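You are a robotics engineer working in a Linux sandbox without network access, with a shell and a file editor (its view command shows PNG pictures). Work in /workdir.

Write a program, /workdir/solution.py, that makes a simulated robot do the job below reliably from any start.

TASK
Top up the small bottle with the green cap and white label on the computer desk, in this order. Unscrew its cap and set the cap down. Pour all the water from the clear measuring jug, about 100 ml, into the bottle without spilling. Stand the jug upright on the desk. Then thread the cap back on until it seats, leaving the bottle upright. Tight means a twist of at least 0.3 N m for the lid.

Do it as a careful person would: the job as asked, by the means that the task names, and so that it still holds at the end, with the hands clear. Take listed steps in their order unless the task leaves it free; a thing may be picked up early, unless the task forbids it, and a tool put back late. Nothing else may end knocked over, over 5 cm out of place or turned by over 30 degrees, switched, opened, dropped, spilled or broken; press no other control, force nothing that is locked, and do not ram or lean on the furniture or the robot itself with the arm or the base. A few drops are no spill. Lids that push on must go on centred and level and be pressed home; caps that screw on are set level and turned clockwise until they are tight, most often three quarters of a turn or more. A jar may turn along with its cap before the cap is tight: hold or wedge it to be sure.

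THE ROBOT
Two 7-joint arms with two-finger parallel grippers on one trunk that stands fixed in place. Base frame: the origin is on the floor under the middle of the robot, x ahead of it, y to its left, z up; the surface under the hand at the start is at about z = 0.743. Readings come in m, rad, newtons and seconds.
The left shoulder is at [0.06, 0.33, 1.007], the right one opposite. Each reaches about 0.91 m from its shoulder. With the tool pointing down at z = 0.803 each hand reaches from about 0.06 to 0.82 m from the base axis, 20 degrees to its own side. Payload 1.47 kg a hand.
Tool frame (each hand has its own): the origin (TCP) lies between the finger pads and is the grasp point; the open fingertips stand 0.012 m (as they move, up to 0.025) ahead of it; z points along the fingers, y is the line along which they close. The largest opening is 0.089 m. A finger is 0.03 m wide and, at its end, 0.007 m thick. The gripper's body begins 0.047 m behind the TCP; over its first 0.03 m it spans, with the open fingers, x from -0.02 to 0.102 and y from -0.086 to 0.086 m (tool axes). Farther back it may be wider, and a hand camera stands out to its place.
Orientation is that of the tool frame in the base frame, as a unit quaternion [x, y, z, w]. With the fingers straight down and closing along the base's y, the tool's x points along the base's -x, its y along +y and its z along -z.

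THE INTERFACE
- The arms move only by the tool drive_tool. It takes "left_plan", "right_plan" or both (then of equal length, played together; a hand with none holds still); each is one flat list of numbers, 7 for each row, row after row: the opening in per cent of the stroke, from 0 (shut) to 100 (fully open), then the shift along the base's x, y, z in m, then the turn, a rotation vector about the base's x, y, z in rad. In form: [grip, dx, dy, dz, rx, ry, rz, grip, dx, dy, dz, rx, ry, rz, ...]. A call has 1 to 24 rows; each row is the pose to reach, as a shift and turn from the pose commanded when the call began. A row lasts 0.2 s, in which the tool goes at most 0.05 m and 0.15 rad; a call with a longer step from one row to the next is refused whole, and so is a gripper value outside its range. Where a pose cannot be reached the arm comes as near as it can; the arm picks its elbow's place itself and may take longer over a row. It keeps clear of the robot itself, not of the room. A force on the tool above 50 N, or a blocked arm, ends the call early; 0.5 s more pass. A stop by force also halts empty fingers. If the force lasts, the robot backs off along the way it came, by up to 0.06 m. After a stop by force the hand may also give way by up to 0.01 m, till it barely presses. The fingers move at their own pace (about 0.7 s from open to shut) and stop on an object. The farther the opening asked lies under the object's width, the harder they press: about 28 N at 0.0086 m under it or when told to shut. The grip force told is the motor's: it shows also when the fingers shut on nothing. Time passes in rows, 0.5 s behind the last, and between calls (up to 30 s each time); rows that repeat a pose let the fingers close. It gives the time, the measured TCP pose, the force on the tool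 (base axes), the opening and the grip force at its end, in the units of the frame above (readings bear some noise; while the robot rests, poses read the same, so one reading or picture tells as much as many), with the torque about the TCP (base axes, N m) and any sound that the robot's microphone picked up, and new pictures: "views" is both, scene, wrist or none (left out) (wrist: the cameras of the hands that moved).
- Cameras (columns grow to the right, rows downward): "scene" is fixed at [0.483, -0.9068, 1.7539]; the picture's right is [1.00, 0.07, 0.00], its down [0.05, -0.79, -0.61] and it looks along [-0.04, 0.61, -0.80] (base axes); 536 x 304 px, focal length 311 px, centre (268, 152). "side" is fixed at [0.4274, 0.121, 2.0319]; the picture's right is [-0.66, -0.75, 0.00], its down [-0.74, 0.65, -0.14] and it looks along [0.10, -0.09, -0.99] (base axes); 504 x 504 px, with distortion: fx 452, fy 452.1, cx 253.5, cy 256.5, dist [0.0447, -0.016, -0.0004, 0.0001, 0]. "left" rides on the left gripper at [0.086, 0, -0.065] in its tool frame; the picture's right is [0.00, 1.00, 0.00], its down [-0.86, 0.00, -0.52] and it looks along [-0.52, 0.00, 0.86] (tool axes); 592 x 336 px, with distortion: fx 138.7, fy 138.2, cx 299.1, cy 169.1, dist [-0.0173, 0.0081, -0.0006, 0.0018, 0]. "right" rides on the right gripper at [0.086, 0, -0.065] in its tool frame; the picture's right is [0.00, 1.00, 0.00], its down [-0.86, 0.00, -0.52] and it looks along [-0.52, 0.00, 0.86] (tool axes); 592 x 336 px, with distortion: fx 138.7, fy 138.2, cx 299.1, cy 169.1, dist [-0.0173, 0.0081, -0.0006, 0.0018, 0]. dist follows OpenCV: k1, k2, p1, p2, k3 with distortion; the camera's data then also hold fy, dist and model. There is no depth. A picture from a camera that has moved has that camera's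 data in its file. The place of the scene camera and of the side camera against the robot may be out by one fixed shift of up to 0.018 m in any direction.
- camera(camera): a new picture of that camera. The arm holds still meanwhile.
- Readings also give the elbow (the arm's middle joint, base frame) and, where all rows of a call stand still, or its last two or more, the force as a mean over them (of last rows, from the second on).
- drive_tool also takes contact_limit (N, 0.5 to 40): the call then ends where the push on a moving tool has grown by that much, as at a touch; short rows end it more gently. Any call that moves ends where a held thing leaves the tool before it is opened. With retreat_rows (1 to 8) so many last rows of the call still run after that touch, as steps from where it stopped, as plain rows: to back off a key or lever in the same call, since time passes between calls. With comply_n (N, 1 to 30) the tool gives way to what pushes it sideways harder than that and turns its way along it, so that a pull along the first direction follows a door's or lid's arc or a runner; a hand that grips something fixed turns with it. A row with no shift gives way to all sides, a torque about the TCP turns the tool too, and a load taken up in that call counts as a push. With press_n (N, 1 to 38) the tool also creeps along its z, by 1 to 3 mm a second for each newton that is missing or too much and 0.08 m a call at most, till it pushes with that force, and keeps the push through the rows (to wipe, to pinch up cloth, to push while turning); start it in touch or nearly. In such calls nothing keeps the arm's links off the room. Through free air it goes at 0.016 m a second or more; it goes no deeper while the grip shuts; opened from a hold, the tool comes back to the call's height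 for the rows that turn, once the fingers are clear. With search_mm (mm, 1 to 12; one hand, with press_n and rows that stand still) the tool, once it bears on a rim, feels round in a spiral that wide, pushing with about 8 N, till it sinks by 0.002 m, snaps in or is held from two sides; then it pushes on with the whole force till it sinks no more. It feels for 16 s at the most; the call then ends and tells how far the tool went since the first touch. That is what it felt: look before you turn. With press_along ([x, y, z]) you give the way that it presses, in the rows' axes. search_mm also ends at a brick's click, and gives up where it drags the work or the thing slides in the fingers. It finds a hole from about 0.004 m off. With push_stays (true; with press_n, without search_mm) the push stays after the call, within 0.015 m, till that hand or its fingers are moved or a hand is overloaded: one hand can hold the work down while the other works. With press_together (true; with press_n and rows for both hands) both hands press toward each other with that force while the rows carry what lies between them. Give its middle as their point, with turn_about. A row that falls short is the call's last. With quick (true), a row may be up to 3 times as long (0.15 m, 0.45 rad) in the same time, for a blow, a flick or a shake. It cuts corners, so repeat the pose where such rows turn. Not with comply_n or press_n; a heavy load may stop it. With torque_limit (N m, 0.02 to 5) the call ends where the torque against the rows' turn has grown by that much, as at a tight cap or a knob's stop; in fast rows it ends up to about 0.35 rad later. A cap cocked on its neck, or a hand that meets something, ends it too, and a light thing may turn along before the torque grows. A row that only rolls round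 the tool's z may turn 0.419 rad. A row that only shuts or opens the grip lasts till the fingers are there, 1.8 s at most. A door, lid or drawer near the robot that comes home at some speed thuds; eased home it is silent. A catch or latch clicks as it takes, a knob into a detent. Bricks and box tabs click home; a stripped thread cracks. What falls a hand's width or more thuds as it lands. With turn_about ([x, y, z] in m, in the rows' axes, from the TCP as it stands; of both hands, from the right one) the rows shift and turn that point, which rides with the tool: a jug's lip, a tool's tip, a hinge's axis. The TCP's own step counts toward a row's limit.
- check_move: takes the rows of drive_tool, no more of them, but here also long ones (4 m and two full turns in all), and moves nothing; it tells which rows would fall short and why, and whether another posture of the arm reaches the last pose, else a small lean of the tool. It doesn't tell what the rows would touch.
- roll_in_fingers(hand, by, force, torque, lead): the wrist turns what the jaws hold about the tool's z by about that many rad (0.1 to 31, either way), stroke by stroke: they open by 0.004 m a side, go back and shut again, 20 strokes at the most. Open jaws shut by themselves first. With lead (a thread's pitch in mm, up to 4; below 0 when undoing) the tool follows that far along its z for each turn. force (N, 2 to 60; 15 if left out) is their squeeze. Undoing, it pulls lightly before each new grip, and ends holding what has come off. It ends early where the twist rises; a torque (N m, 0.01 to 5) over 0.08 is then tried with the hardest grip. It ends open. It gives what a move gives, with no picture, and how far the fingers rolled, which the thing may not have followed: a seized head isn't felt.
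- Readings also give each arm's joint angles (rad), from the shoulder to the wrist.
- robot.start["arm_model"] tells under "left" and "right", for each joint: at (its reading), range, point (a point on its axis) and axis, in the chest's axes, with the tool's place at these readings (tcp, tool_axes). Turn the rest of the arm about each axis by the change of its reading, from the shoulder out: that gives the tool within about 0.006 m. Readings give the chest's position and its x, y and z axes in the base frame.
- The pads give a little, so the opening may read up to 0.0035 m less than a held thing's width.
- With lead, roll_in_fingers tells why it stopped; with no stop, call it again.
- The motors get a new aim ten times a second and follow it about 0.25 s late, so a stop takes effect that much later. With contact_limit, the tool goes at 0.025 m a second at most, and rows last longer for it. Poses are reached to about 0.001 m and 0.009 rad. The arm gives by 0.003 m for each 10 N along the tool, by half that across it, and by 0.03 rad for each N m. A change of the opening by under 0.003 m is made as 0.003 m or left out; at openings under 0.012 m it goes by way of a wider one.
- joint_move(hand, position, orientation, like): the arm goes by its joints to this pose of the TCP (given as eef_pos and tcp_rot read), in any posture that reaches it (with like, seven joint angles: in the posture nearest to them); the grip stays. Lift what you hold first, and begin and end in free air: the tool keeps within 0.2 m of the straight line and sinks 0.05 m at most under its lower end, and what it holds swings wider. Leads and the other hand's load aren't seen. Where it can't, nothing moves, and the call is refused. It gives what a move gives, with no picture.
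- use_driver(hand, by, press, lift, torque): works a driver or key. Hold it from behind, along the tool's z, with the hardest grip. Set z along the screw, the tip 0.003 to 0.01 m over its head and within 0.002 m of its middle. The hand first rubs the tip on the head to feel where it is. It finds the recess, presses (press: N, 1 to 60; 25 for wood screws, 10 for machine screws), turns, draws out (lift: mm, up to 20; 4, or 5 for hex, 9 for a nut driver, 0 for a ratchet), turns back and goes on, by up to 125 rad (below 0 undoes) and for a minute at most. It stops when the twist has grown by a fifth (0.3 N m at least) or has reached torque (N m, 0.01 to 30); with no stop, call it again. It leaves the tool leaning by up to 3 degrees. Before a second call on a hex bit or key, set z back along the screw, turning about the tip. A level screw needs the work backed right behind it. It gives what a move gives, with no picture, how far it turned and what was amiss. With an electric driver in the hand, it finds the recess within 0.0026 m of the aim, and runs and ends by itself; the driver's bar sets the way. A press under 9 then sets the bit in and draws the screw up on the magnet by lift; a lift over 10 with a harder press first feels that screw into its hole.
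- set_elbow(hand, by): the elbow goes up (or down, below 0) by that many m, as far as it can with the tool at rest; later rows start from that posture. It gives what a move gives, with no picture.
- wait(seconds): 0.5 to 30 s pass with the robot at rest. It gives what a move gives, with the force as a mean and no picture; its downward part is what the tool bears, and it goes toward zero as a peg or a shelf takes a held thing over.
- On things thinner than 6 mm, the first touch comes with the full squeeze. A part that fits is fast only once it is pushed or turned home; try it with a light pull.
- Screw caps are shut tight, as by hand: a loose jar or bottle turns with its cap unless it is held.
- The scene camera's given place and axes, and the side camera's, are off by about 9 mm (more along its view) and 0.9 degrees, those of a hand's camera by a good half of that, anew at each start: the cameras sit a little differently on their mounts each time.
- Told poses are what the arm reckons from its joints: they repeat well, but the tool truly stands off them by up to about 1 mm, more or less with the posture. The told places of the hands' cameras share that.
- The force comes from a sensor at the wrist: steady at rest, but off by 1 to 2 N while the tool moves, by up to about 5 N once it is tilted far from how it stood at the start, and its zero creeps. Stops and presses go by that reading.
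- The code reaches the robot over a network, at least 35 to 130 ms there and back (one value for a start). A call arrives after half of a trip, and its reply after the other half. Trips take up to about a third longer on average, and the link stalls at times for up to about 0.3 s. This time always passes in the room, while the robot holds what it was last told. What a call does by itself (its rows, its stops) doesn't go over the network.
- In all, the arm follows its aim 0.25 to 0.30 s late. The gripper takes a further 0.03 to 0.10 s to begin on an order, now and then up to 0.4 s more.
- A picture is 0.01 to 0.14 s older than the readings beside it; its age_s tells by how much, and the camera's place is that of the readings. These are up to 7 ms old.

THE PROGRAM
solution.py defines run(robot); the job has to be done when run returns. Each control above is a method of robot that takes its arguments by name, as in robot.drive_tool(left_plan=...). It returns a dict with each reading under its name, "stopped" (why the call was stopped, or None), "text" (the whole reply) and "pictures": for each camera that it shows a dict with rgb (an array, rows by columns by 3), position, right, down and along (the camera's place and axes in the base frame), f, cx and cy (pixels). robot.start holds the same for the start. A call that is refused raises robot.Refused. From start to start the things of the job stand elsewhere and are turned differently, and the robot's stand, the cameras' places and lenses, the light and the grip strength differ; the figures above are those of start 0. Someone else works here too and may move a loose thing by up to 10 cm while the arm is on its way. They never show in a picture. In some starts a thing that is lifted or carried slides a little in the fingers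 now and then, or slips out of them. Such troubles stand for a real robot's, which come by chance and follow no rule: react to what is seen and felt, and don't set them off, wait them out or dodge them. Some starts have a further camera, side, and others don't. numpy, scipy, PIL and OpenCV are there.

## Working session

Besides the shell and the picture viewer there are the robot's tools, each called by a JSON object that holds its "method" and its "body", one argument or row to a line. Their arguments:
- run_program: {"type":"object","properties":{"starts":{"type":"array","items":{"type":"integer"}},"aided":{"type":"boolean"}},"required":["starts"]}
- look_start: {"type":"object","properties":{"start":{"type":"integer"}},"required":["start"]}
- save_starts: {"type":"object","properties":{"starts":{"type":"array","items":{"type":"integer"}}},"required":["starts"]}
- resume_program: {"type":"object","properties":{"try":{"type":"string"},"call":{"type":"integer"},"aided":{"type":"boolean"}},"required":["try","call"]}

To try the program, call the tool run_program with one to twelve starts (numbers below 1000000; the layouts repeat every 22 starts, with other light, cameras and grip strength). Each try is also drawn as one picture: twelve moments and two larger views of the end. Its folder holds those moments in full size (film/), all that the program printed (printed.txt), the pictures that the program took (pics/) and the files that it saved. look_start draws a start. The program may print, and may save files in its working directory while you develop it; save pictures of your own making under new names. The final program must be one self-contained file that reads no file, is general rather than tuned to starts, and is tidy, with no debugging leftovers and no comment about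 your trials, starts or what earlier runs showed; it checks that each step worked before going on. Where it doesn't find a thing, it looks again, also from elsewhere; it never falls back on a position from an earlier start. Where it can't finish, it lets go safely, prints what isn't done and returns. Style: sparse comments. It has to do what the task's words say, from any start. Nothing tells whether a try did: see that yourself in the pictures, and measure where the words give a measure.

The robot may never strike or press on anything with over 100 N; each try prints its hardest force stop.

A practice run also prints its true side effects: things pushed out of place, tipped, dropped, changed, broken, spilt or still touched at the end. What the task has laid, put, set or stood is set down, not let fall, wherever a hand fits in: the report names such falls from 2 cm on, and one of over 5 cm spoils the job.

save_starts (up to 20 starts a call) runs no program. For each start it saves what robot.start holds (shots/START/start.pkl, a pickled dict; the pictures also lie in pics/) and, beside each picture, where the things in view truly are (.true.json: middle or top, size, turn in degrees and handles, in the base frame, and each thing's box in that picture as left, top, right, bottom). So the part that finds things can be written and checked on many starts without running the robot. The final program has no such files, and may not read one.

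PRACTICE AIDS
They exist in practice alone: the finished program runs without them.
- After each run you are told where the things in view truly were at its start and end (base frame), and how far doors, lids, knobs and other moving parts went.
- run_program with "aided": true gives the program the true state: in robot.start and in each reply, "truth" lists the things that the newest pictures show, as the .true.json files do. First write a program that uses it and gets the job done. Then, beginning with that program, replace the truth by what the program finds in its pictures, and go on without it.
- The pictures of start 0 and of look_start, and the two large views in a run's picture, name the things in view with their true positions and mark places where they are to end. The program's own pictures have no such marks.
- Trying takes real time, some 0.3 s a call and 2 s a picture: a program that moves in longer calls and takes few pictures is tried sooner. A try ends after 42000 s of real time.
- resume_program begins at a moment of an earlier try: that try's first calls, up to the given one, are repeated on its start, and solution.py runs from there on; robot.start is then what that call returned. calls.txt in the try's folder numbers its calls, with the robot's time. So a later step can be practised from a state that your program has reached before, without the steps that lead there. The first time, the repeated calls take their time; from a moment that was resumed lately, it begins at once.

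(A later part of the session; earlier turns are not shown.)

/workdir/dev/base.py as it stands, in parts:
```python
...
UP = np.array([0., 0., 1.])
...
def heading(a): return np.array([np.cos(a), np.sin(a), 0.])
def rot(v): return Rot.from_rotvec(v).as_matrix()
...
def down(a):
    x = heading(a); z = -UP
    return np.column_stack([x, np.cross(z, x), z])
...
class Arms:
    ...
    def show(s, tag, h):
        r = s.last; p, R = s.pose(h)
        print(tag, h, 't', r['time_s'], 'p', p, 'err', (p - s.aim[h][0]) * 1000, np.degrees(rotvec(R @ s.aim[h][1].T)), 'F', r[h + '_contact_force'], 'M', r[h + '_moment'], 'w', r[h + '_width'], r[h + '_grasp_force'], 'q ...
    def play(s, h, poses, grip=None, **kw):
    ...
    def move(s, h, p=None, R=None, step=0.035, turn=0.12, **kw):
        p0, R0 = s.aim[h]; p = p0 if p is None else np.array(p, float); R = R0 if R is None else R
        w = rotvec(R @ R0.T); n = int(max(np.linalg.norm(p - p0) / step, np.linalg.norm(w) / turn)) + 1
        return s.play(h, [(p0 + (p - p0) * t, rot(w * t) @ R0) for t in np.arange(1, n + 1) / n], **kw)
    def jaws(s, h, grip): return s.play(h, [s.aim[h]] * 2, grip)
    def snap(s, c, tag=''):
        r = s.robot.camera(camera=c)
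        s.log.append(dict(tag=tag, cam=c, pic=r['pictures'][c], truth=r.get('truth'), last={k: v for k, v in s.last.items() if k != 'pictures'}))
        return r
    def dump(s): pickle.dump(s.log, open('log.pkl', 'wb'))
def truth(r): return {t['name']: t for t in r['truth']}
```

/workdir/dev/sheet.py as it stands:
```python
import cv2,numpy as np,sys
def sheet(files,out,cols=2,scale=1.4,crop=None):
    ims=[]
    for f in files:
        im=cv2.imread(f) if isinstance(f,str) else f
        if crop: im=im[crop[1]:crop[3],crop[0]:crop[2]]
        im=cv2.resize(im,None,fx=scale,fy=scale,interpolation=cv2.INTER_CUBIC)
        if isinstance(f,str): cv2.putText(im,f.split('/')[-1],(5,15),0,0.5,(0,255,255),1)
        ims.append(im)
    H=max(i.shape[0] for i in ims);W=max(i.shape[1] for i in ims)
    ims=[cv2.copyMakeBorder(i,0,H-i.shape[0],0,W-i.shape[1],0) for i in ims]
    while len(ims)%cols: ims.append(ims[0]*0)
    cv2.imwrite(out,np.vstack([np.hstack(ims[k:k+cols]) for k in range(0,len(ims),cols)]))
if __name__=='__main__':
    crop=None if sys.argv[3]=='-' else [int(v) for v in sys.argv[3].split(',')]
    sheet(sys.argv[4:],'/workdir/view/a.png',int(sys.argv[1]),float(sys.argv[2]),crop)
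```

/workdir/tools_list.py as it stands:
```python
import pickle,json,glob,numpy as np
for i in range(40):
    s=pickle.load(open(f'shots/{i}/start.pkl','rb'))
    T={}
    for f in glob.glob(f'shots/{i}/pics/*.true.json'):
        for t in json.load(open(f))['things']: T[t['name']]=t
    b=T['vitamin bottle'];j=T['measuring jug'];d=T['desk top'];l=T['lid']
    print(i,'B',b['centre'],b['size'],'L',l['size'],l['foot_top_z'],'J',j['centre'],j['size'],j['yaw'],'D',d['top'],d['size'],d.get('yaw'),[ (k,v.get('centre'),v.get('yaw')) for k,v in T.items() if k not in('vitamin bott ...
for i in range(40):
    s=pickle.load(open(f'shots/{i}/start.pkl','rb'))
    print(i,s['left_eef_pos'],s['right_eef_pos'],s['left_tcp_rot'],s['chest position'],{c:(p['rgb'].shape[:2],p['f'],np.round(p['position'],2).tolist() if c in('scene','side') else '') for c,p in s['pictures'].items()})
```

View /workdir/view/a.png

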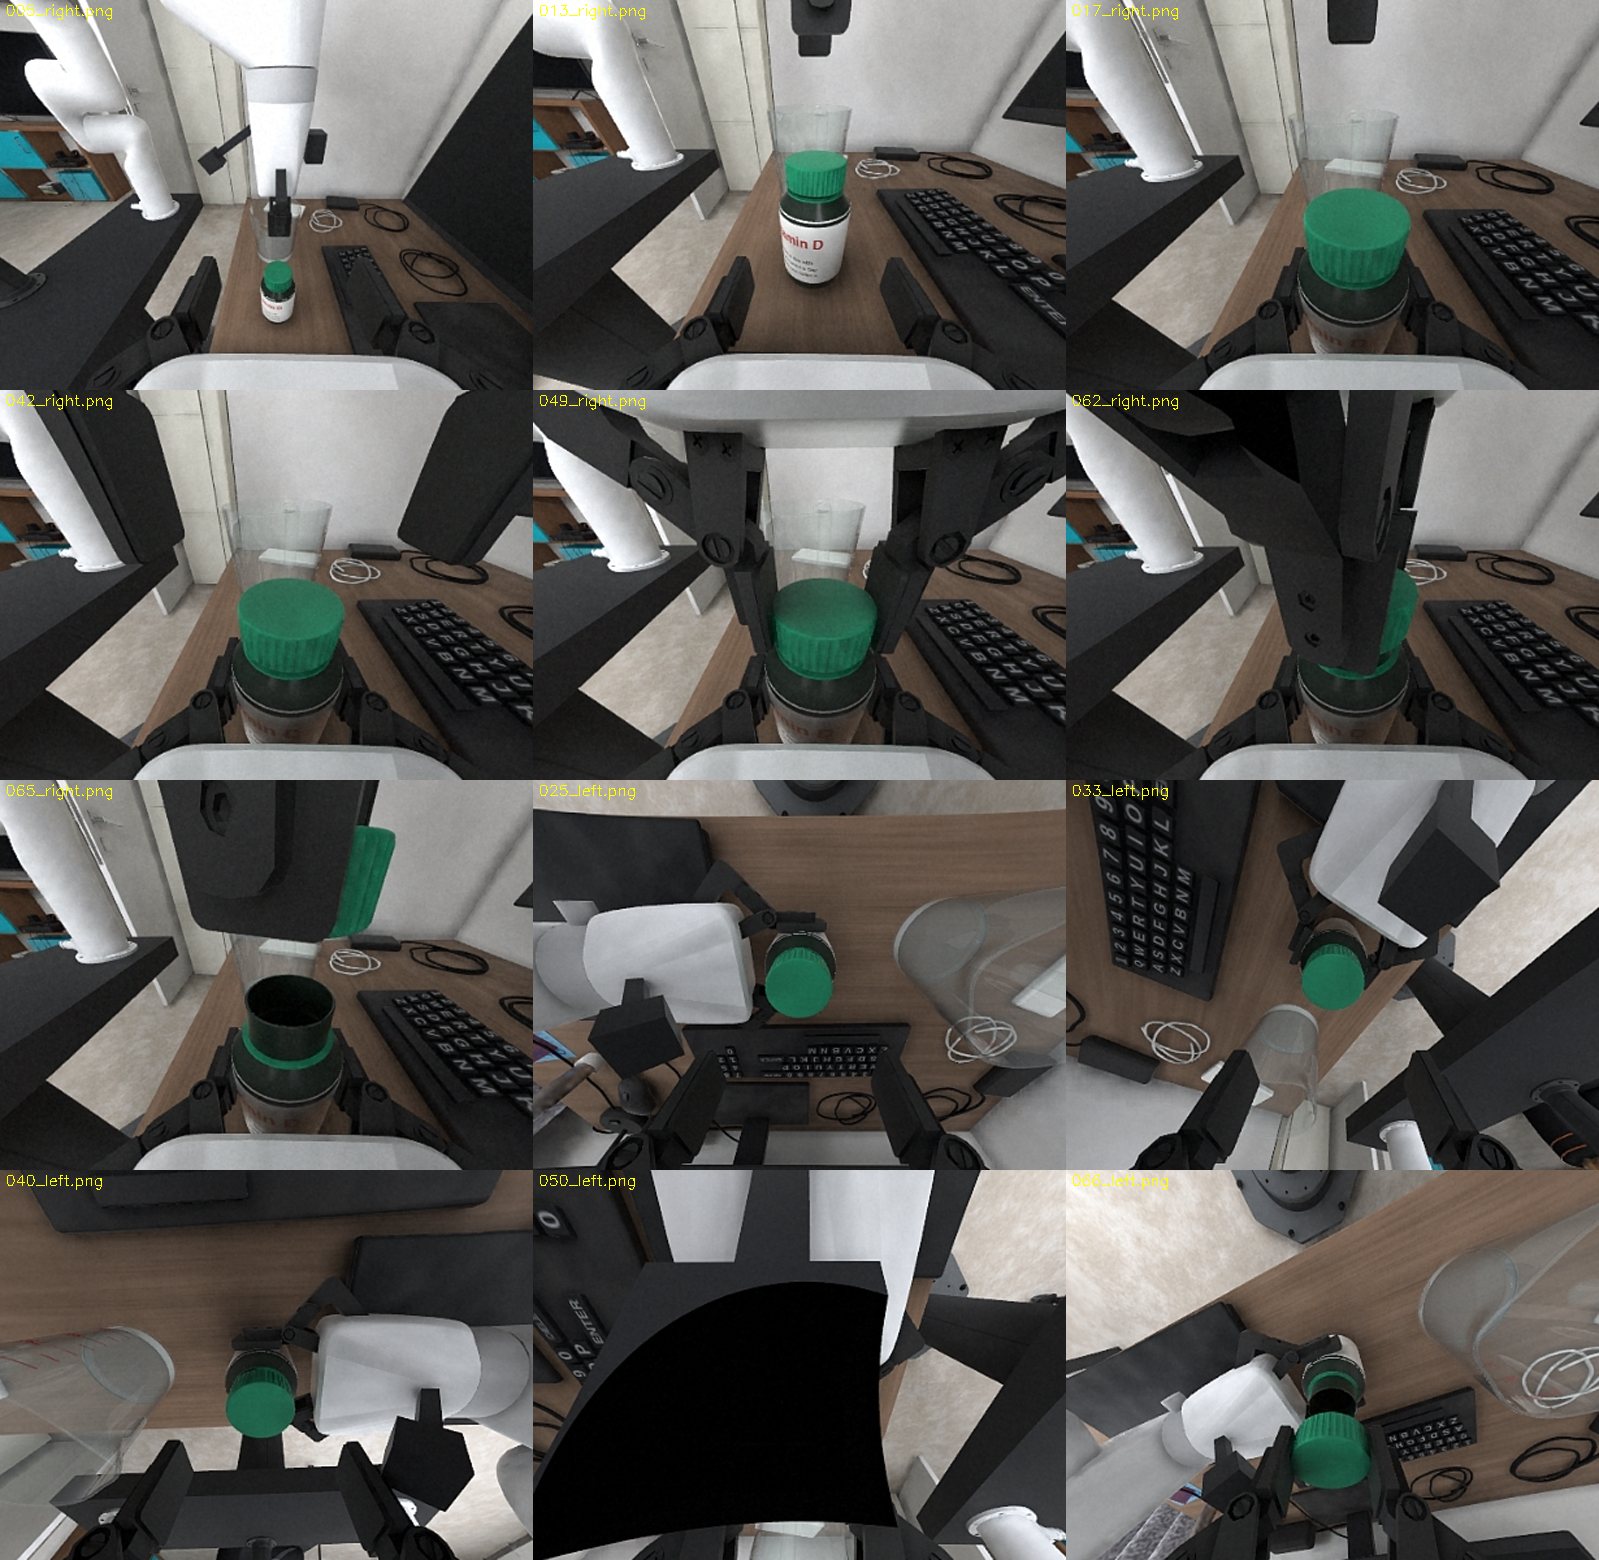

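```bash
cd /workdir
cat > dev/vis.py <<'E'
from base import *
from scipy.optimize import least_squares
from scipy import ndimage
DESK=.743; CAP_R=.023; CAP_H=.02
class View:
    def __init__(s, pic, fix=np.zeros(6)):
        s.pic = pic; s.rgb = pic['rgb']
        A = np.column_stack([pic['right'], pic['down'], pic['along']])
        s.at = pic['position'] + A @ fix[:3]; s.axes = A @ rot(fix[3:6])
        s.f = np.array([pic['f'], pic.get('fy', pic['f'])]); s.c = np.array([pic['cx'], pic['cy']]) - 0.5
        s.dist = np.array(pic.get('dist', np.zeros(5)), float)
    def project(s, P):
        q = (P - s.at) @ s.axes; z = np.maximum(q[..., 2], 1e-3); x, y = q[..., 0] / z, q[..., 1] / z
        k1, k2, p1, p2, k3 = s.dist; r = x * x + y * y; g = 1 + r * (k1 + r * (k2 + r * k3))
        return np.stack([x * g + 2 * p1 * x * y + p2 * (r + 2 * x * x), y * g + p1 * (r + 2 * y * y) + 2 * p2 * x * y], -1) * s.f + s.c
    def rays(s, uv):
        n = cv2.undistortPoints(((np.reshape(uv, (-1, 1, 2)) - s.c) / s.f), np.eye(3), s.dist)[:, 0]
        return np.column_stack([n, np.ones(len(n))]) @ s.axes.T
    def on_plane(s, uv, z):
        d = s.rays(uv); return s.at + d * ((z - s.at[2]) / d[:, 2:])
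    def plan(s, c, z, half, res):
        g = np.arange(-half, half, res)
        X, Y = np.meshgrid(c[0] + g, c[1] - g)
        uv = s.project(np.stack([X, Y, 0 * X + z], -1)).astype(np.float32)
        return cv2.remap(s.rgb, uv[..., 0], uv[..., 1], cv2.INTER_CUBIC)
def green_blobs(rgb):
    im = cv2.GaussianBlur(rgb.astype(np.float32), (0, 0), 0.7); r, g, b = im.transpose(2, 0, 1)
    core = (g - r > 0.35 * g) & (g - r > 14) & (g - b > 0.1 * g) & (b > 0.8 * r)
    lab, n = ndimage.label(core); out = []
    for k, box in enumerate(ndimage.find_objects(lab), 1):
        if (lab[box] == k).sum() < 12: continue
        box = tuple(slice(max(s.start - 4, 0), s.stop + 4) for s in box)
        m = lab[box] == k; e = (g - r)[box]
        inner = ndimage.binary_erosion(m, iterations=2)
        if not inner.any(): inner = m
        level = cv2.GaussianBlur(e * inner, (0, 0), 2.5) / np.maximum(cv2.GaussianBlur(inner.astype(np.float32), (0, 0), 2.5), 1e-6)
        outer = ~ndimage.binary_dilation(m, iterations=2)
        back = cv2.GaussianBlur(e * outer, (0, 0), 2.0) / np.maximum(cv2.GaussianBlur(outer.astype(np.float32), (0, 0), 2.0), 1e-6)
        share = np.where(inner, 1, np.where(outer, 0, (e - back) / np.maximum(level - back, 10))).astype(np.float32)
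        big = cv2.resize(share, None, fx=6, fy=6, interpolation=cv2.INTER_LINEAR) > 0.5
        cs = cv2.findContours(big.astype(np.uint8), cv2.RETR_EXTERNAL, cv2.CHAIN_APPROX_NONE)[0]
        c = max(cs, key=len)[:, 0]
        out.append((c + 0.5) / 6 - 0.5 + [box[1].start, box[0].start])
    return out
TH = np.linspace(0, 2 * np.pi, 96, endpoint=False); RING = np.column_stack([np.cos(TH), np.sin(TH), 0 * TH]); WAYS = RING[::3, :2]
def cap_points(top, rr=.0215, bev=.001):
    return top + np.vstack([RING * (CAP_R - bev), RING * CAP_R - UP * bev, RING * CAP_R - UP * CAP_H, RING * rr - UP * .025])
def reach(uv): return (uv @ WAYS.T).max(0)
def match(v, top):
    want = reach(v.project(cap_points(top)))
    return min((reach(c) for c in green_blobs(v.rgb)), key=lambda h: np.abs(h - want).mean())
def calibrate(pics, top, free_z=False):
    H = [match(View(p), top) for p in pics]
    def res(x):
        t = np.array([x[6], x[7], top[2] + x[9]])
        return np.concatenate([(reach(View(p, x[:6]).project(cap_points(t))) + x[8] - h) / .5 for p, h in zip(pics, H)] + [x[:3] / .006, x[3:6] / .008, [x[8] / .3, x[9] / (.002 if free_z else 1e-5)]])
    r = least_squares(res, np.r_[np.zeros(6), top[:2], 0, 0], x_scale=[.001] * 8 + [.1, .001], loss='soft_l1')
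    return r.x, r.fun[:-8].reshape(len(pics), -1) * .5
E
cd dev; python3 - <<'E'
from vis import *
log=pickle.load(open('../runs/004_start5/log.pkl','rb'))
pics=[l['pic'] for l in log if l['tag']=='cal' and l['cam']=='left']
top=np.array([.488,-.039,.869])
for sel in ([0,1,2,3,4],[0,1,3],[0,2,4],[0,1,2],[1,4]):
    x,r=calibrate([pics[i] for i in sel],top)
    print(sel,(x[:3]*1000).round(1),np.degrees(x[3:6]).round(2),x[6:9],r.std(1).round(2))
x,r=calibrate(pics[:5],top);print(r.round(1)[:2])
pics=[l['pic'] for l in log if l['tag'] in('cal','held','profile') and l['cam']=='right']
x,r=calibrate(pics,top);print((x[:3]*1000).round(1),np.degrees(x[3:6]).round(2),x[6:9],r.std(1).round(2));print(r.round(1)[-2:])
E
```

```text
[0, 1, 2, 3, 4] [ 3.8 -4.8  7.1] [-0.05 -0.16 -0.09] [ 0.4876 -0.0394  0.2286] [0.21 0.4  0.29 0.29 0.35]
[0, 1, 3] [ 3.7 -4.7  7.1] [-0.04 -0.12 -0.07] [ 0.4876 -0.0394  0.2193] [0.21 0.39 0.28]
[0, 2, 4] [ 3.9 -5.   7.1] [-0.09 -0.19 -0.12] [ 0.4876 -0.0394  0.2165] [0.21 0.29 0.34]
[0, 1, 2] [ 3.8 -4.7  7.4] [-0.01 -0.14 -0.07] [ 0.4876 -0.0393  0.2191] [0.21 0.39 0.29]
[1, 4] [ 3.3 -4.7  7.8] [ 0.05  0.02 -0.01] [ 0.4875 -0.0394  0.0911] [0.39 0.34]
[[ 0.1  0.1  0.3  0.2 -0.2 -0.2 -0.2 -0.3 -0.2 -0.2 -0.1 -0.1  0.   0.2  0.4  0.3  0.2  0.1  0.   0.  -0.  -0.2 -0.2  0.  -0.2 -0.5 -0.2 -0.2  0.1  0.2  0.2 -0. ]
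 [ 0.5  0.3  0.4  0.2 -0.1 -0.2 -0.3 -0.4 -0.3 -0.4 -0.1 -0.4 -0.3 -0.1  0.2  0.5  0.7  0.8  0.5  0.3  0.2 -0.4 -0.5 -0.5 -0.5 -0.8 -0.6 -0.3 -0.2 -0.   0.2  0.3]]
[-0.  -7.2 -4.1] [ 0.17 -0.56 -0.32] [ 0.4952 -0.0283  0.238 ] [0.32 0.3  0.4  0.64]
[[ 0.6  0.5 -0.3 -0.6 -0.7 -0.4 -0.5 -0.5  0.   0.  -0.2 -0.3 -0.4 -0.4 -0.4  0.6  0.5  0.7  0.7  0.5  0.3  0.1  0.  -0.1 -0.2 -0.3 -0.2 -0.1 -0.1  0.1  0.3  0.5]
 [ 1.2  1.1  0.7 -0.1 -0.9 -0.8 -0.5  0.1  0.4  0.1 -0.1 -0.6 -0.7 -1.1 -0.3  0.6  1.   0.9  0.7  0.2 -0.3 -0.6 -0.4 -0.5 -0.5 -0.7 -0.6 -0.7 -0.5 -0.2  0.3  0.8]]
```

```bash
cd /workdir; cat > dev/e3.py <<'E'
def extra(r): print('   >>', [l for l in r['text'].split('\n') if not l.startswith(('left_', 'right_', 'chest', 'time'))])
def run(robot):
    A = Arms(robot); T = truth(robot.start)
    b = np.array(T['vitamin bottle']['centre']); j = np.array(T['measuring jug']['centre']); yj = np.radians(T['measuring jug']['yaw'])
    top = np.array([b[0], b[1], 0.869])
    def look(h, p, R, tag):
        A.move(h, p, R); A.play(h, [A.aim[h]] * 2); A.snap(h, tag)
    try:
        for yaw, off, z in [(180, 0.03, 0.16), (180, 0.03, 0.05), (270, 0.03, 0.06), (360, 0.03, 0.06)]:
            look('left', top - heading(np.radians(yaw)) * off + UP * z, down(np.radians(yaw)), 'cal')
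        A.move('left', top + UP * 0.1)
        for yaw, off, z in [(yj, 0.0, 0.95), (yj - np.pi / 2, 0.03, 0.93), (yj + np.pi, 0.03, 0.95), (yj + np.pi, 0.03, 1.03)]:
            c = j - heading(yj) * 0.012 - heading(yaw) * off
            look('left', [c[0], c[1], z], down(yaw), 'jug')
        a = yj - np.pi / 2
        A.move('left', j - heading(a) * 0.13 + UP * 0.15, level(a, 0.6))
        look('left', j - heading(a) * 0.12 + UP * 0.02, level(a, 0.6), 'side')
        look('left', j - heading(a) * 0.12 - UP * 0.025, level(a, 0.5), 'side'); A.show('side', 'left')
    finally:
        A.dump()
E
cat dev/base.py dev/e3.py > solution.py
```

```text
(no output)
```

{"method": "run_program", "body": {
  "starts": [5],
  "aided": true
}}

```text
start 5: the program ran to its end; ended at 41 s after 32 calls; force stops 0; side effects: none; picture: runs/005_start5/film.png
truly, at the start (base frame, m): vitamin bottle middle [0.488, -0.039, 0.804], turned -39.0 degrees; measuring jug middle [0.488, 0.139, 0.815], turned 74.0 degrees; desk top top [0.67, -0.09, 0.743], turned 0.0 degrees; lid middle [0.488, -0.039, 0.859], turned -39.0 degrees; laptop lid middle [0.485, -0.295, 0.761], turned to -0.0 degrees (shut 0.0, open 112.0); laptop middle [0.488, -0.295, 0.749], turned -91.0 degrees
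truly, at the end (base frame, m): vitamin bottle middle [0.488, -0.039, 0.804], turned -39.0 degrees; measuring jug middle [0.488, 0.139, 0.815], turned 74.0 degrees; desk top top [0.67, -0.09, 0.743], turned 0.0 degrees; lid middle [0.488, -0.039, 0.859], turned -39.0 degrees; power bank middle [0.52, 0.33, 0.75], turned 70.0 degrees; computer z key middle [0.657, 0.097, 0.76], slid to -0.0 (shut 0.0, open 0.003); computer x key middle [0.658, 0.077, 0.76], slid to -0.0 (shut 0.0, open 0.003); computer space key middle [0.635, 0.024, 0.76], slid to -0.0 (shut 0.0, open 0.003); charging cable middle [0.653, 0.269, 0.747]; computer c key middle [0.658, 0.057, 0.76], slid to -0.0 (shut 0.0, open 0.003); computer a key middle [0.678, 0.103, 0.76], slid to -0.0 (shut 0.0, open 0.003); computer v key middle [0.658, 0.037, 0.76], slid to -0.0 (shut 0.0, open 0.003); computer s key middle [0.679, 0.083, 0.76], slid to -0.0 (shut 0.0, open 0.003); laptop lid middle [0.485, -0.295, 0.761], turned to -0.0 degrees (shut 0.0, open 112.0); computer d key middle [0.679, 0.063, 0.76], slid to -0.0 (shut 0.0, open 0.003); computer b key middle [0.659, 0.017, 0.76], slid to -0.0 (shut 0.0, open 0.003)
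truly, parts that move: laptop lid turns from 0 (shut) to 112 (open) degrees: -0 at the start, -0 to -0 on the way, -0 at the end; computer space key slides from 0 (shut) to 3 (open) mm: -0 at the start, -0 to -0 on the way, -0 at the end; computer m key slides from 0 (shut) to 3 (open) mm: -0 at the start, -0 to -0 on the way, -0 at the end; computer n key slides from 0 (shut) to 3 (open) mm: -0 at the start, -0 to -0 on the way, -0 at the end; computer b key slides from 0 (shut) to 3 (open) mm: -0 at the start, -0 to -0 on the way, -0 at the end; computer v key slides from 0 (shut) to 3 (open) mm: -0 at the start, -0 to -0 on the way, -0 at the end; computer k key slides from 0 (shut) to 3 (open) mm: -0 at the start, -0 to -0 on the way, -0 at the end; computer j key slides from 0 (shut) to 3 (open) mm: -0 at the start, -0 to -0 on the way, -0 at the end
side left t 41.1 p [0.3734 0.1731 0.9685] err [  0.7514   1.0235 178.5   ] [ 5.8957  7.7885 -5.9047] F [-0.5, 0.4, -0.1] M [-0.07, -0.09, -0.04] w 0.0888 0.0 q [2.948, 1.384, -2.077, 3.042, 1.642, 0.665, -0.845] el [-0.209, 0.2301, 1.0861]
```

```bash
cd /workdir/dev; cat > an3.py <<'E'
from vis import *
from sheet import sheet
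log=pickle.load(open('../runs/005_start5/log.pkl','rb'))
pics=[l['pic'] for l in log if l['tag']=='cal']
x,r=calibrate(pics,np.array([.488,-.039,.869]));print((x[:3]*1000).round(1),np.degrees(x[3:6]).round(2),x[6:9],r.std(1).round(2))
j=np.array([.488,.139,.743]);u=heading(np.radians(74));w=np.cross(UP,u)
def patch(v,o,a,b,ra,rb,res=.00025,gain=2.0):
    A,B=np.meshgrid(np.arange(*ra,res),np.arange(rb[1],rb[0],-res))
    uv=v.project(o+A[...,None]*a+B[...,None]*b).astype(np.float32)
    im=cv2.remap(v.rgb,uv[...,0],uv[...,1],cv2.INTER_CUBIC).astype(float)
    im=np.clip((im-np.median(im))*gain+110,0,255).astype(np.uint8)[...,::-1].copy()
    for t in np.arange(-.2,.2,.01):
        for s in np.arange(-.2,.2,.01):
            cv2.circle(im,(int(round((t-ra[0])/res)),int(round((rb[1]-s)/res))),2 if round(t*100)%5==0 and round(s*100)%5==0 else 0,(0,255,255),-1)
    return im
if __name__=='__main__':
    V=[View(l['pic'],x) for l in log if l['tag']=='jug']; Sd=[View(l['pic'],x) for l in log if l['tag']=='side']
    ims=[patch(v,j+UP*.145,u,w,(-.1,.1),(-.07,.07)) for v in V[:3]]+[patch(Sd[-1],j,u,UP,(-.1,.1),(0,.16))]
    sheet(ims,'../view/a.png',2,1)
E
python3 an3.py
```

```text
[ 3.6 -4.2  7.8] [ 0.13 -0.06 -0.02] [ 0.4875 -0.0395  0.1123] [0.14 0.42 0.32 0.42]
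```

View /workdir/view/a.png

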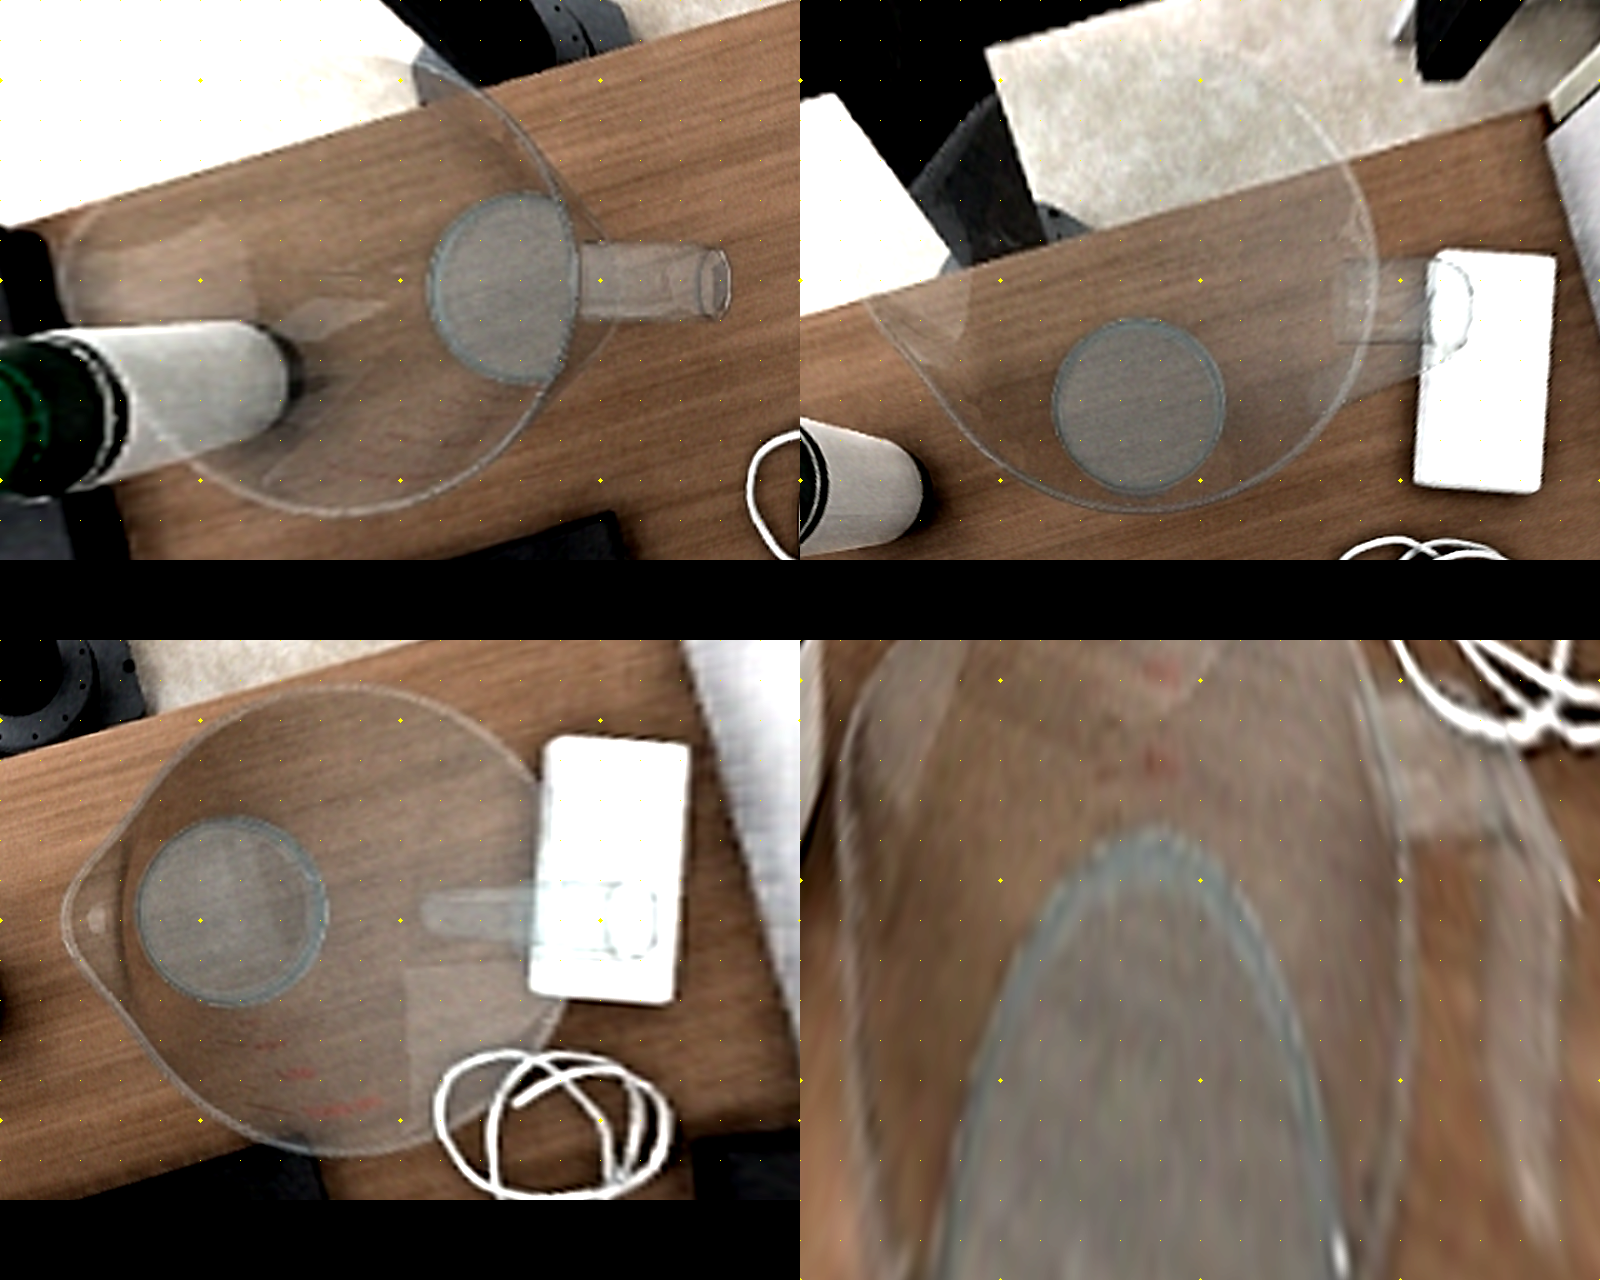

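```bash
cd /workdir
cat > dev/e4.py <<'E'
def extra(r): print('   >>', [l for l in r['text'].split('\n') if not l.startswith(('left_', 'right_', 'chest', 'time'))])
def run(robot):
    A = Arms(robot); T = truth(robot.start)
    b = np.array(T['vitamin bottle']['centre']); yj = np.radians(T['measuring jug']['yaw']); j = np.array(T['measuring jug']['centre']) - heading(yj) * .014; j[2] = .743
    top = np.array([b[0], b[1], 0.869])
    def look(h, p, R, tag):
        A.move(h, p, R); A.play(h, [A.aim[h]] * 2); return A.snap(h, tag)
    try:
        a = np.radians(90); hold = np.array([b[0], b[1], 0.812])
        p = hold - heading(a) * 0.12 + UP * 0.2; R = level(a, 0.1)
        A.last = robot.joint_move(hand='right', position=p.tolist(), orientation=Rot.from_matrix(R).as_quat().tolist(), like=[0.3, 0.3, -0.2, 2.3, 1.6, 1.7, -2.6]); A.aim['right'] = (p, R)
        A.move('right', hold - heading(a) * 0.12 + UP * 0.02)
        A.move('right', hold - heading(a) * 0.12 - UP * 0.03, step=0.002, contact_limit=3); A.show('touch', 'right'); extra(A.last)
        A.move('right', hold - heading(a) * 0.12); A.show('up', 'right')
        A.move('right', hold, contact_limit=6); A.show('lvl', 'right')
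        A.jaws('right', 0)
        for yaw, off, z in [(180, 0.03, 0.16), (270, 0.03, 0.07), (360, 0.03, 0.08), (450, 0.03, 0.06)]:
            look('left', top - heading(np.radians(yaw)) * off + UP * z, down(np.radians(yaw)), 'cal')
        A.move('left', top + UP * 0.04, down(np.radians(45)), grip=65)
        z = 0.005
        for k in range(8):
            A.move('left', top + UP * z, down(np.radians(45)), turn=0.3 if k else 0.1); A.jaws('left', 0)
            z += 0.003 / 4
            A.move('left', top + UP * z, down(np.radians(135))); A.play('left', [A.aim['left']] * 2); f0 = A.last['left_mean force'][2]; m = A.last['left_moment']
            A.play('left', [(top + UP * (z + .002), A.aim['left'][1])] * 4); f1 = A.last['left_mean force'][2]
            T = truth(A.snap('right', 'stroke')); print(k, z, f0, f1, m, T['lid']['foot_top_z'], T['lid']['yaw'], T['vitamin bottle']['foot_top_z'], A.last['right_mean force'], A.last['left_eef_pos'])
            if f1 > -0.8 and k > 1: break
            A.move('left', top + UP * z); A.jaws('left', 62)
        A.move('left', top + UP * 0.06, contact_limit=5); A.show('lift', 'left'); look('left', None, down(np.radians(90)), 'cap')
        spot = np.array([0.42, 0.04, 0.743])
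        A.move('left', spot + UP * 0.19, down(np.radians(90)))
        A.move('left', spot + UP * 0.19, down(np.radians(135))); A.show('over', 'left')
        spot = np.array([0.575, 0.04, 0.743])
        A.move('left', spot + UP * 0.19, down(np.radians(0)))
        A.move('left', spot + UP * 0.04, contact_limit=5)
        A.move('left', spot + UP * 0.015, step=0.001, contact_limit=2.5); A.show('set', 'left'); extra(A.last)
        A.jaws('left', 65); A.show('set', 'left'); look('left', spot + UP * 0.21, None, 'capdown')
        A.move('left', j + UP * 0.21, down(np.radians(270)))
        g = j + heading(yj) * .087 + UP * .122
        look('left', g + UP * 0.08, down(yj + np.pi), 'pre')
        A.move('left', g, contact_limit=5); A.show('down', 'left'); A.snap('left', 'around')
        A.jaws('left', 30); A.jaws('left', 0); A.show('shut', 'left'); print(truth(A.snap('left', 'shut'))['measuring jug'])
        print(truth(look('left', g + UP * 0.02, None, 'lifted'))['measuring jug']); A.show('lift', 'left'); print(A.last['left_mean force'])
        A.snap('right', 'jugside')
        print(truth(look('left', j + [0.087, 0, 0.122 + 0.04], down(np.pi), 'lifted'))['measuring jug']); A.show('lift', 'left')
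        A.snap('right', 'jugside')
    finally:
        A.dump()
E
cat dev/base.py dev/e4.py > solution.py; cat >> solution.py <<'E'
_run = run
def run(robot):
    try: _run(robot)
    finally: print(' ' * 3000)
E
```

```text
(no output)
```

{"method": "run_program", "body": {
  "starts": [5],
  "aided": true
}}

```text
start 5: the program ran to its end; ended at 128 s after 79 calls; force stops 0; side effects: vitamins is still touched; water jug is still touched; picture: runs/006_start5/film.png
truly, at the start (base frame, m): vitamin bottle middle [0.488, -0.039, 0.804], turned -39.0 degrees; measuring jug middle [0.488, 0.139, 0.815], turned 74.0 degrees; desk top top [0.67, -0.09, 0.743], turned 0.0 degrees; lid middle [0.488, -0.039, 0.859], turned -39.0 degrees; laptop lid middle [0.485, -0.295, 0.761], turned to -0.0 degrees (shut 0.0, open 112.0); laptop middle [0.488, -0.295, 0.749], turned -91.0 degrees
truly, at the end (base frame, m): vitamin bottle middle [0.489, -0.039, 0.805], turned -41.0 degrees; measuring jug middle [0.509, 0.126, 0.831], turned 0.0 degrees; desk top top [0.67, -0.09, 0.743], turned 0.0 degrees; lid middle [0.577, 0.04, 0.753], turned -176.0 degrees; computer space key middle [0.635, 0.024, 0.76], slid to -0.0 (shut 0.0, open 0.003); computer z key middle [0.657, 0.097, 0.76], slid to -0.0 (shut 0.0, open 0.003); computer x key middle [0.658, 0.077, 0.76], slid to -0.0 (shut 0.0, open 0.003); computer m key middle [0.66, -0.023, 0.76], slid to -0.0 (shut 0.0, open 0.003); computer n key middle [0.659, -0.003, 0.76], slid to -0.0 (shut 0.0, open 0.003); computer a key middle [0.678, 0.103, 0.76], slid to -0.0 (shut 0.0, open 0.003); computer c key middle [0.658, 0.057, 0.76], slid to -0.0 (shut 0.0, open 0.003); computer s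 key middle [0.679, 0.083, 0.76], slid to -0.0 (shut 0.0, open 0.003); computer b key middle [0.659, 0.017, 0.76], slid to -0.0 (shut 0.0, open 0.003); computer d key middle [0.679, 0.063, 0.76], slid to -0.0 (shut 0.0, open 0.003); computer v key middle [0.658, 0.037, 0.76], slid to -0.0 (shut 0.0, open 0.003); computer q key middle [0.699, 0.109, 0.76], slid to -0.0 (shut 0.0, open 0.003)
truly, parts that move: laptop lid turns from 0 (shut) to 112 (open) degrees: -0 at the start, -0 to -0 on the way, -0 at the end; computer number pad 0 key slides from 0 (shut) to 3 (open) mm: -0 at the start, -0 to -0 on the way, -0 at the end; computer number pad 1 key slides from 0 (shut) to 3 (open) mm: -0 at the start, -0 to -0 on the way, -0 at the end; computer number pad 2 key slides from 0 (shut) to 3 (open) mm: -0 at the start, -0 to -0 on the way, -0 at the end; computer number pad 3 key slides from 0 (shut) to 3 (open) mm: -0 at the start, -0 to -0 on the way, -0 at the end; computer enter key slides from 0 (shut) to 3 (open) mm: -0 at the start, -0 to -0 on the way, -0 at the end; computer number pad 4 key slides from 0 (shut) to 3 (open) mm: -0 at the start, -0 to -0 on the way, -0 at the end; computer number pad 5 key slides from 0 (shut) to 3 (open) mm: -0 at the start, -0 to -0 on the way, -0 at the end
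```

```bash
cd /workdir; d=$(ls -d runs/* | tail -1); cut -c1-330 $d/printed.txt | sed 's/ el \[[^]]*\]//; s/  */ /g'; tail -3 $d/calls.txt
```

```text
touch right t 7.7 p [ 0.4874 -0.1593 0.8104] err [0. 0. 0.] [0. 0. 0.] F [-1.6, -0.5, -0.2] M [0.14, -0.03, -0.29] w 0.0888 0.1 q [0.084, 0.688, -0.265, 2.135, 1.475, 1.672, -2.826] STOP stopped in row 13 (right hand): the force on the tool changed by as much as was asked; the commanded pose now lies
 >> ["right joints allow a turn about the tool's z of: [5.76, -0.175]", "stopped in row 13 (right hand): the force on the tool changed by as much as was asked; the commanded pose now lies on the row's line, as far along as the tool got"]
up right t 8.5 p [ 0.4885 -0.1587 0.812 ] err [0.5 0.3 0. ] [0.0602 0.06 0.0543] F [-1.3, -0.7, -1.0] M [0.22, -0.04, -0.27] w 0.0888 0.0 q [0.084, 0.686, -0.265, 2.133, 1.477, 1.674, -2.822] 
lvl right t 14.1 p [ 0.4889 -0.0386 0.8119] err [ 0.9 0.4 -0.1] [0.1145 0.0057 0.1144] F [-1.4, -0.7, -1.1] M [0.23, -0.05, -0.29] w 0.0888 0.0 q [0.23, 0.665, -0.106, 2.147, 1.698, 1.491, -2.8] 
0 0.00575 -0.03 -1.83 [-0.01, -0.02, -0.04] [0.851, 0.872] 50.0 [0.744, 0.867] [-5.3, 0.69, 1.0] [0.488, -0.0386, 0.8759]
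1 0.0065 -0.06 -2.04 [-0.03, -0.07, -0.04] [0.852, 0.873] 139.0 [0.744, 0.867] [-5.0, -0.58, 0.56] [0.4882, -0.0388, 0.8766]
2 0.0072499999999999995 -0.02 -0.81 [-0.01, -0.11, -0.04] [0.853, 0.873] -130.0 [0.743, 0.867] [-4.5, -0.44, -0.53] [0.4883, -0.0391, 0.8772]
3 0.008 -0.06 -0.69 [-0.02, -0.09, 0.0] [0.855, 0.875] -41.0 [0.743, 0.866] [-4.48, -0.08, -0.96] [0.488, -0.0389, 0.8787]
lift left t 81.8 p [ 0.4879 -0.0386 0.9294] err [-0.1 0.4 0.4] [-0.2994 -0.124 -0.0282] F [-0.1, 0.0, -0.3] M [0.0, -0.01, 0.01] w 0.0451 27.8 q [1.712, 1.0, -1.513, 1.635, 1.007, 1.484, 2.473] 
over left t 88.4 p [0.4204 0.0395 0.9334] err [ 0.4 -0.5 0.4] [ 0.062 -0.1497 0.2273] F [-0.2, 0.1, 0.0] M [-0.01, -0.03, 0.01] w 0.0451 28.2 q [2.047, 0.977, -1.752, 2.049, 0.963, 1.442, 2.342] 
set left t 104.4 p [0.5752 0.0393 0.767 ] err [0. 0. 0.] [0. 0. 0.] F [0.1, 0.1, 0.6] M [-0.04, -0.01, 0.01] w 0.0451 27.3 q [1.236, 0.937, -0.922, 1.656, 0.862, 1.004, 0.016] STOP stopped in row 20 (left hand): the force on the tool changed by as much as was asked; the commanded pose now lies on the ro
 >> ["left joints allow a turn about the tool's z of: [4.014, -3.142]", "stopped in row 20 (left hand): the force on the tool changed by as much as was asked; the commanded pose now lies on the row's line, as far along as the tool got"]
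set left t 105.6 p [0.5752 0.0393 0.767 ] err [0. 0. 0.] [0. 0. 0.] F [0.0, 0.2, 0.1] M [-0.03, 0.0, 0.01] w 0.0585 0.0 q [1.236, 0.937, -0.922, 1.656, 0.862, 1.004, 0.016] 
down left t 118.3 p [0.5077 0.2103 0.865 ] err [-0.4215 1.1279 0. ] [ 0.1605 -0.0226 -0.2602] F [0.0, 0.2, 0.2] M [-0.01, 0.0, 0.02] w 0.0585 0.0 q [1.339, 0.255, -1.108, 2.206, 0.307, 0.843, -1.819] 
shut left t 121.1 p [0.5077 0.2103 0.8649] err [-0.4215 1.1279 -0.1 ] [ 0. -0. -0.2602] F [0.7, 0.1, 0.1] M [0.08, 0.01, 0.05] w 0.0218 27.8 q [1.339, 0.255, -1.108, 2.208, 0.307, 0.841, -1.82] 
{'name': 'measuring jug', 'centre': [0.488, 0.139, 0.816], 'size': [0.173, 0.12, 0.145], 'yaw': 74.0, 'tilt': 0, 'foot_top_z': [0.743, 0.888], 'handles': [[0.51, 0.217, 0.823]]}
{'name': 'measuring jug', 'centre': [0.489, 0.143, 0.824], 'size': [0.173, 0.12, 0.145], 'yaw': 74.0, 'tilt': 8, 'foot_top_z': [0.739, 0.908], 'handles': [[0.511, 0.219, 0.842]]}
lift left t 123.1 p [0.5078 0.2096 0.8845] err [-0.3215 0.4279 -0.5 ] [ 0.3208 -0.0451 -0.1686] F [0.0, 0.2, -2.5] M [0.16, -0.06, 0.01] w 0.0218 28.3 q [1.381, 0.199, -1.148, 2.189, 0.229, 0.883, -1.759] 
[0.08, 0.23, -2.46]
{'name': 'measuring jug', 'centre': [0.509, 0.126, 0.831], 'size': [0.173, 0.12, 0.145], 'yaw': 0.0, 'tilt': 18, 'foot_top_z': [0.735, 0.928], 'handles': [[0.583, 0.126, 0.863]]}
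lift left t 127.3 p [0.571 0.1263 0.905 ] err [-0.1411 0.7577 0. ] [-0.4584 0. 0.1146] F [0.0, -0.6, -0.4] M [-0.12, 0.01, 0.06] w 0.0218 27.7 q [1.037, 0.422, -0.759, 1.801, 0.339, 1.049, -2.99] 
 
77 127.3 s drive_tool
78 127.4 s camera
79 127.5 s camera
```

```bash
cd /workdir/runs/006_start5/pics; python3 /workdir/dev/sheet.py 3 1.6 130,0,460,290 $(ls *left.png | tail -5 | head -4) $(ls *right.png | tail -2)
```

```text
(no output)
```

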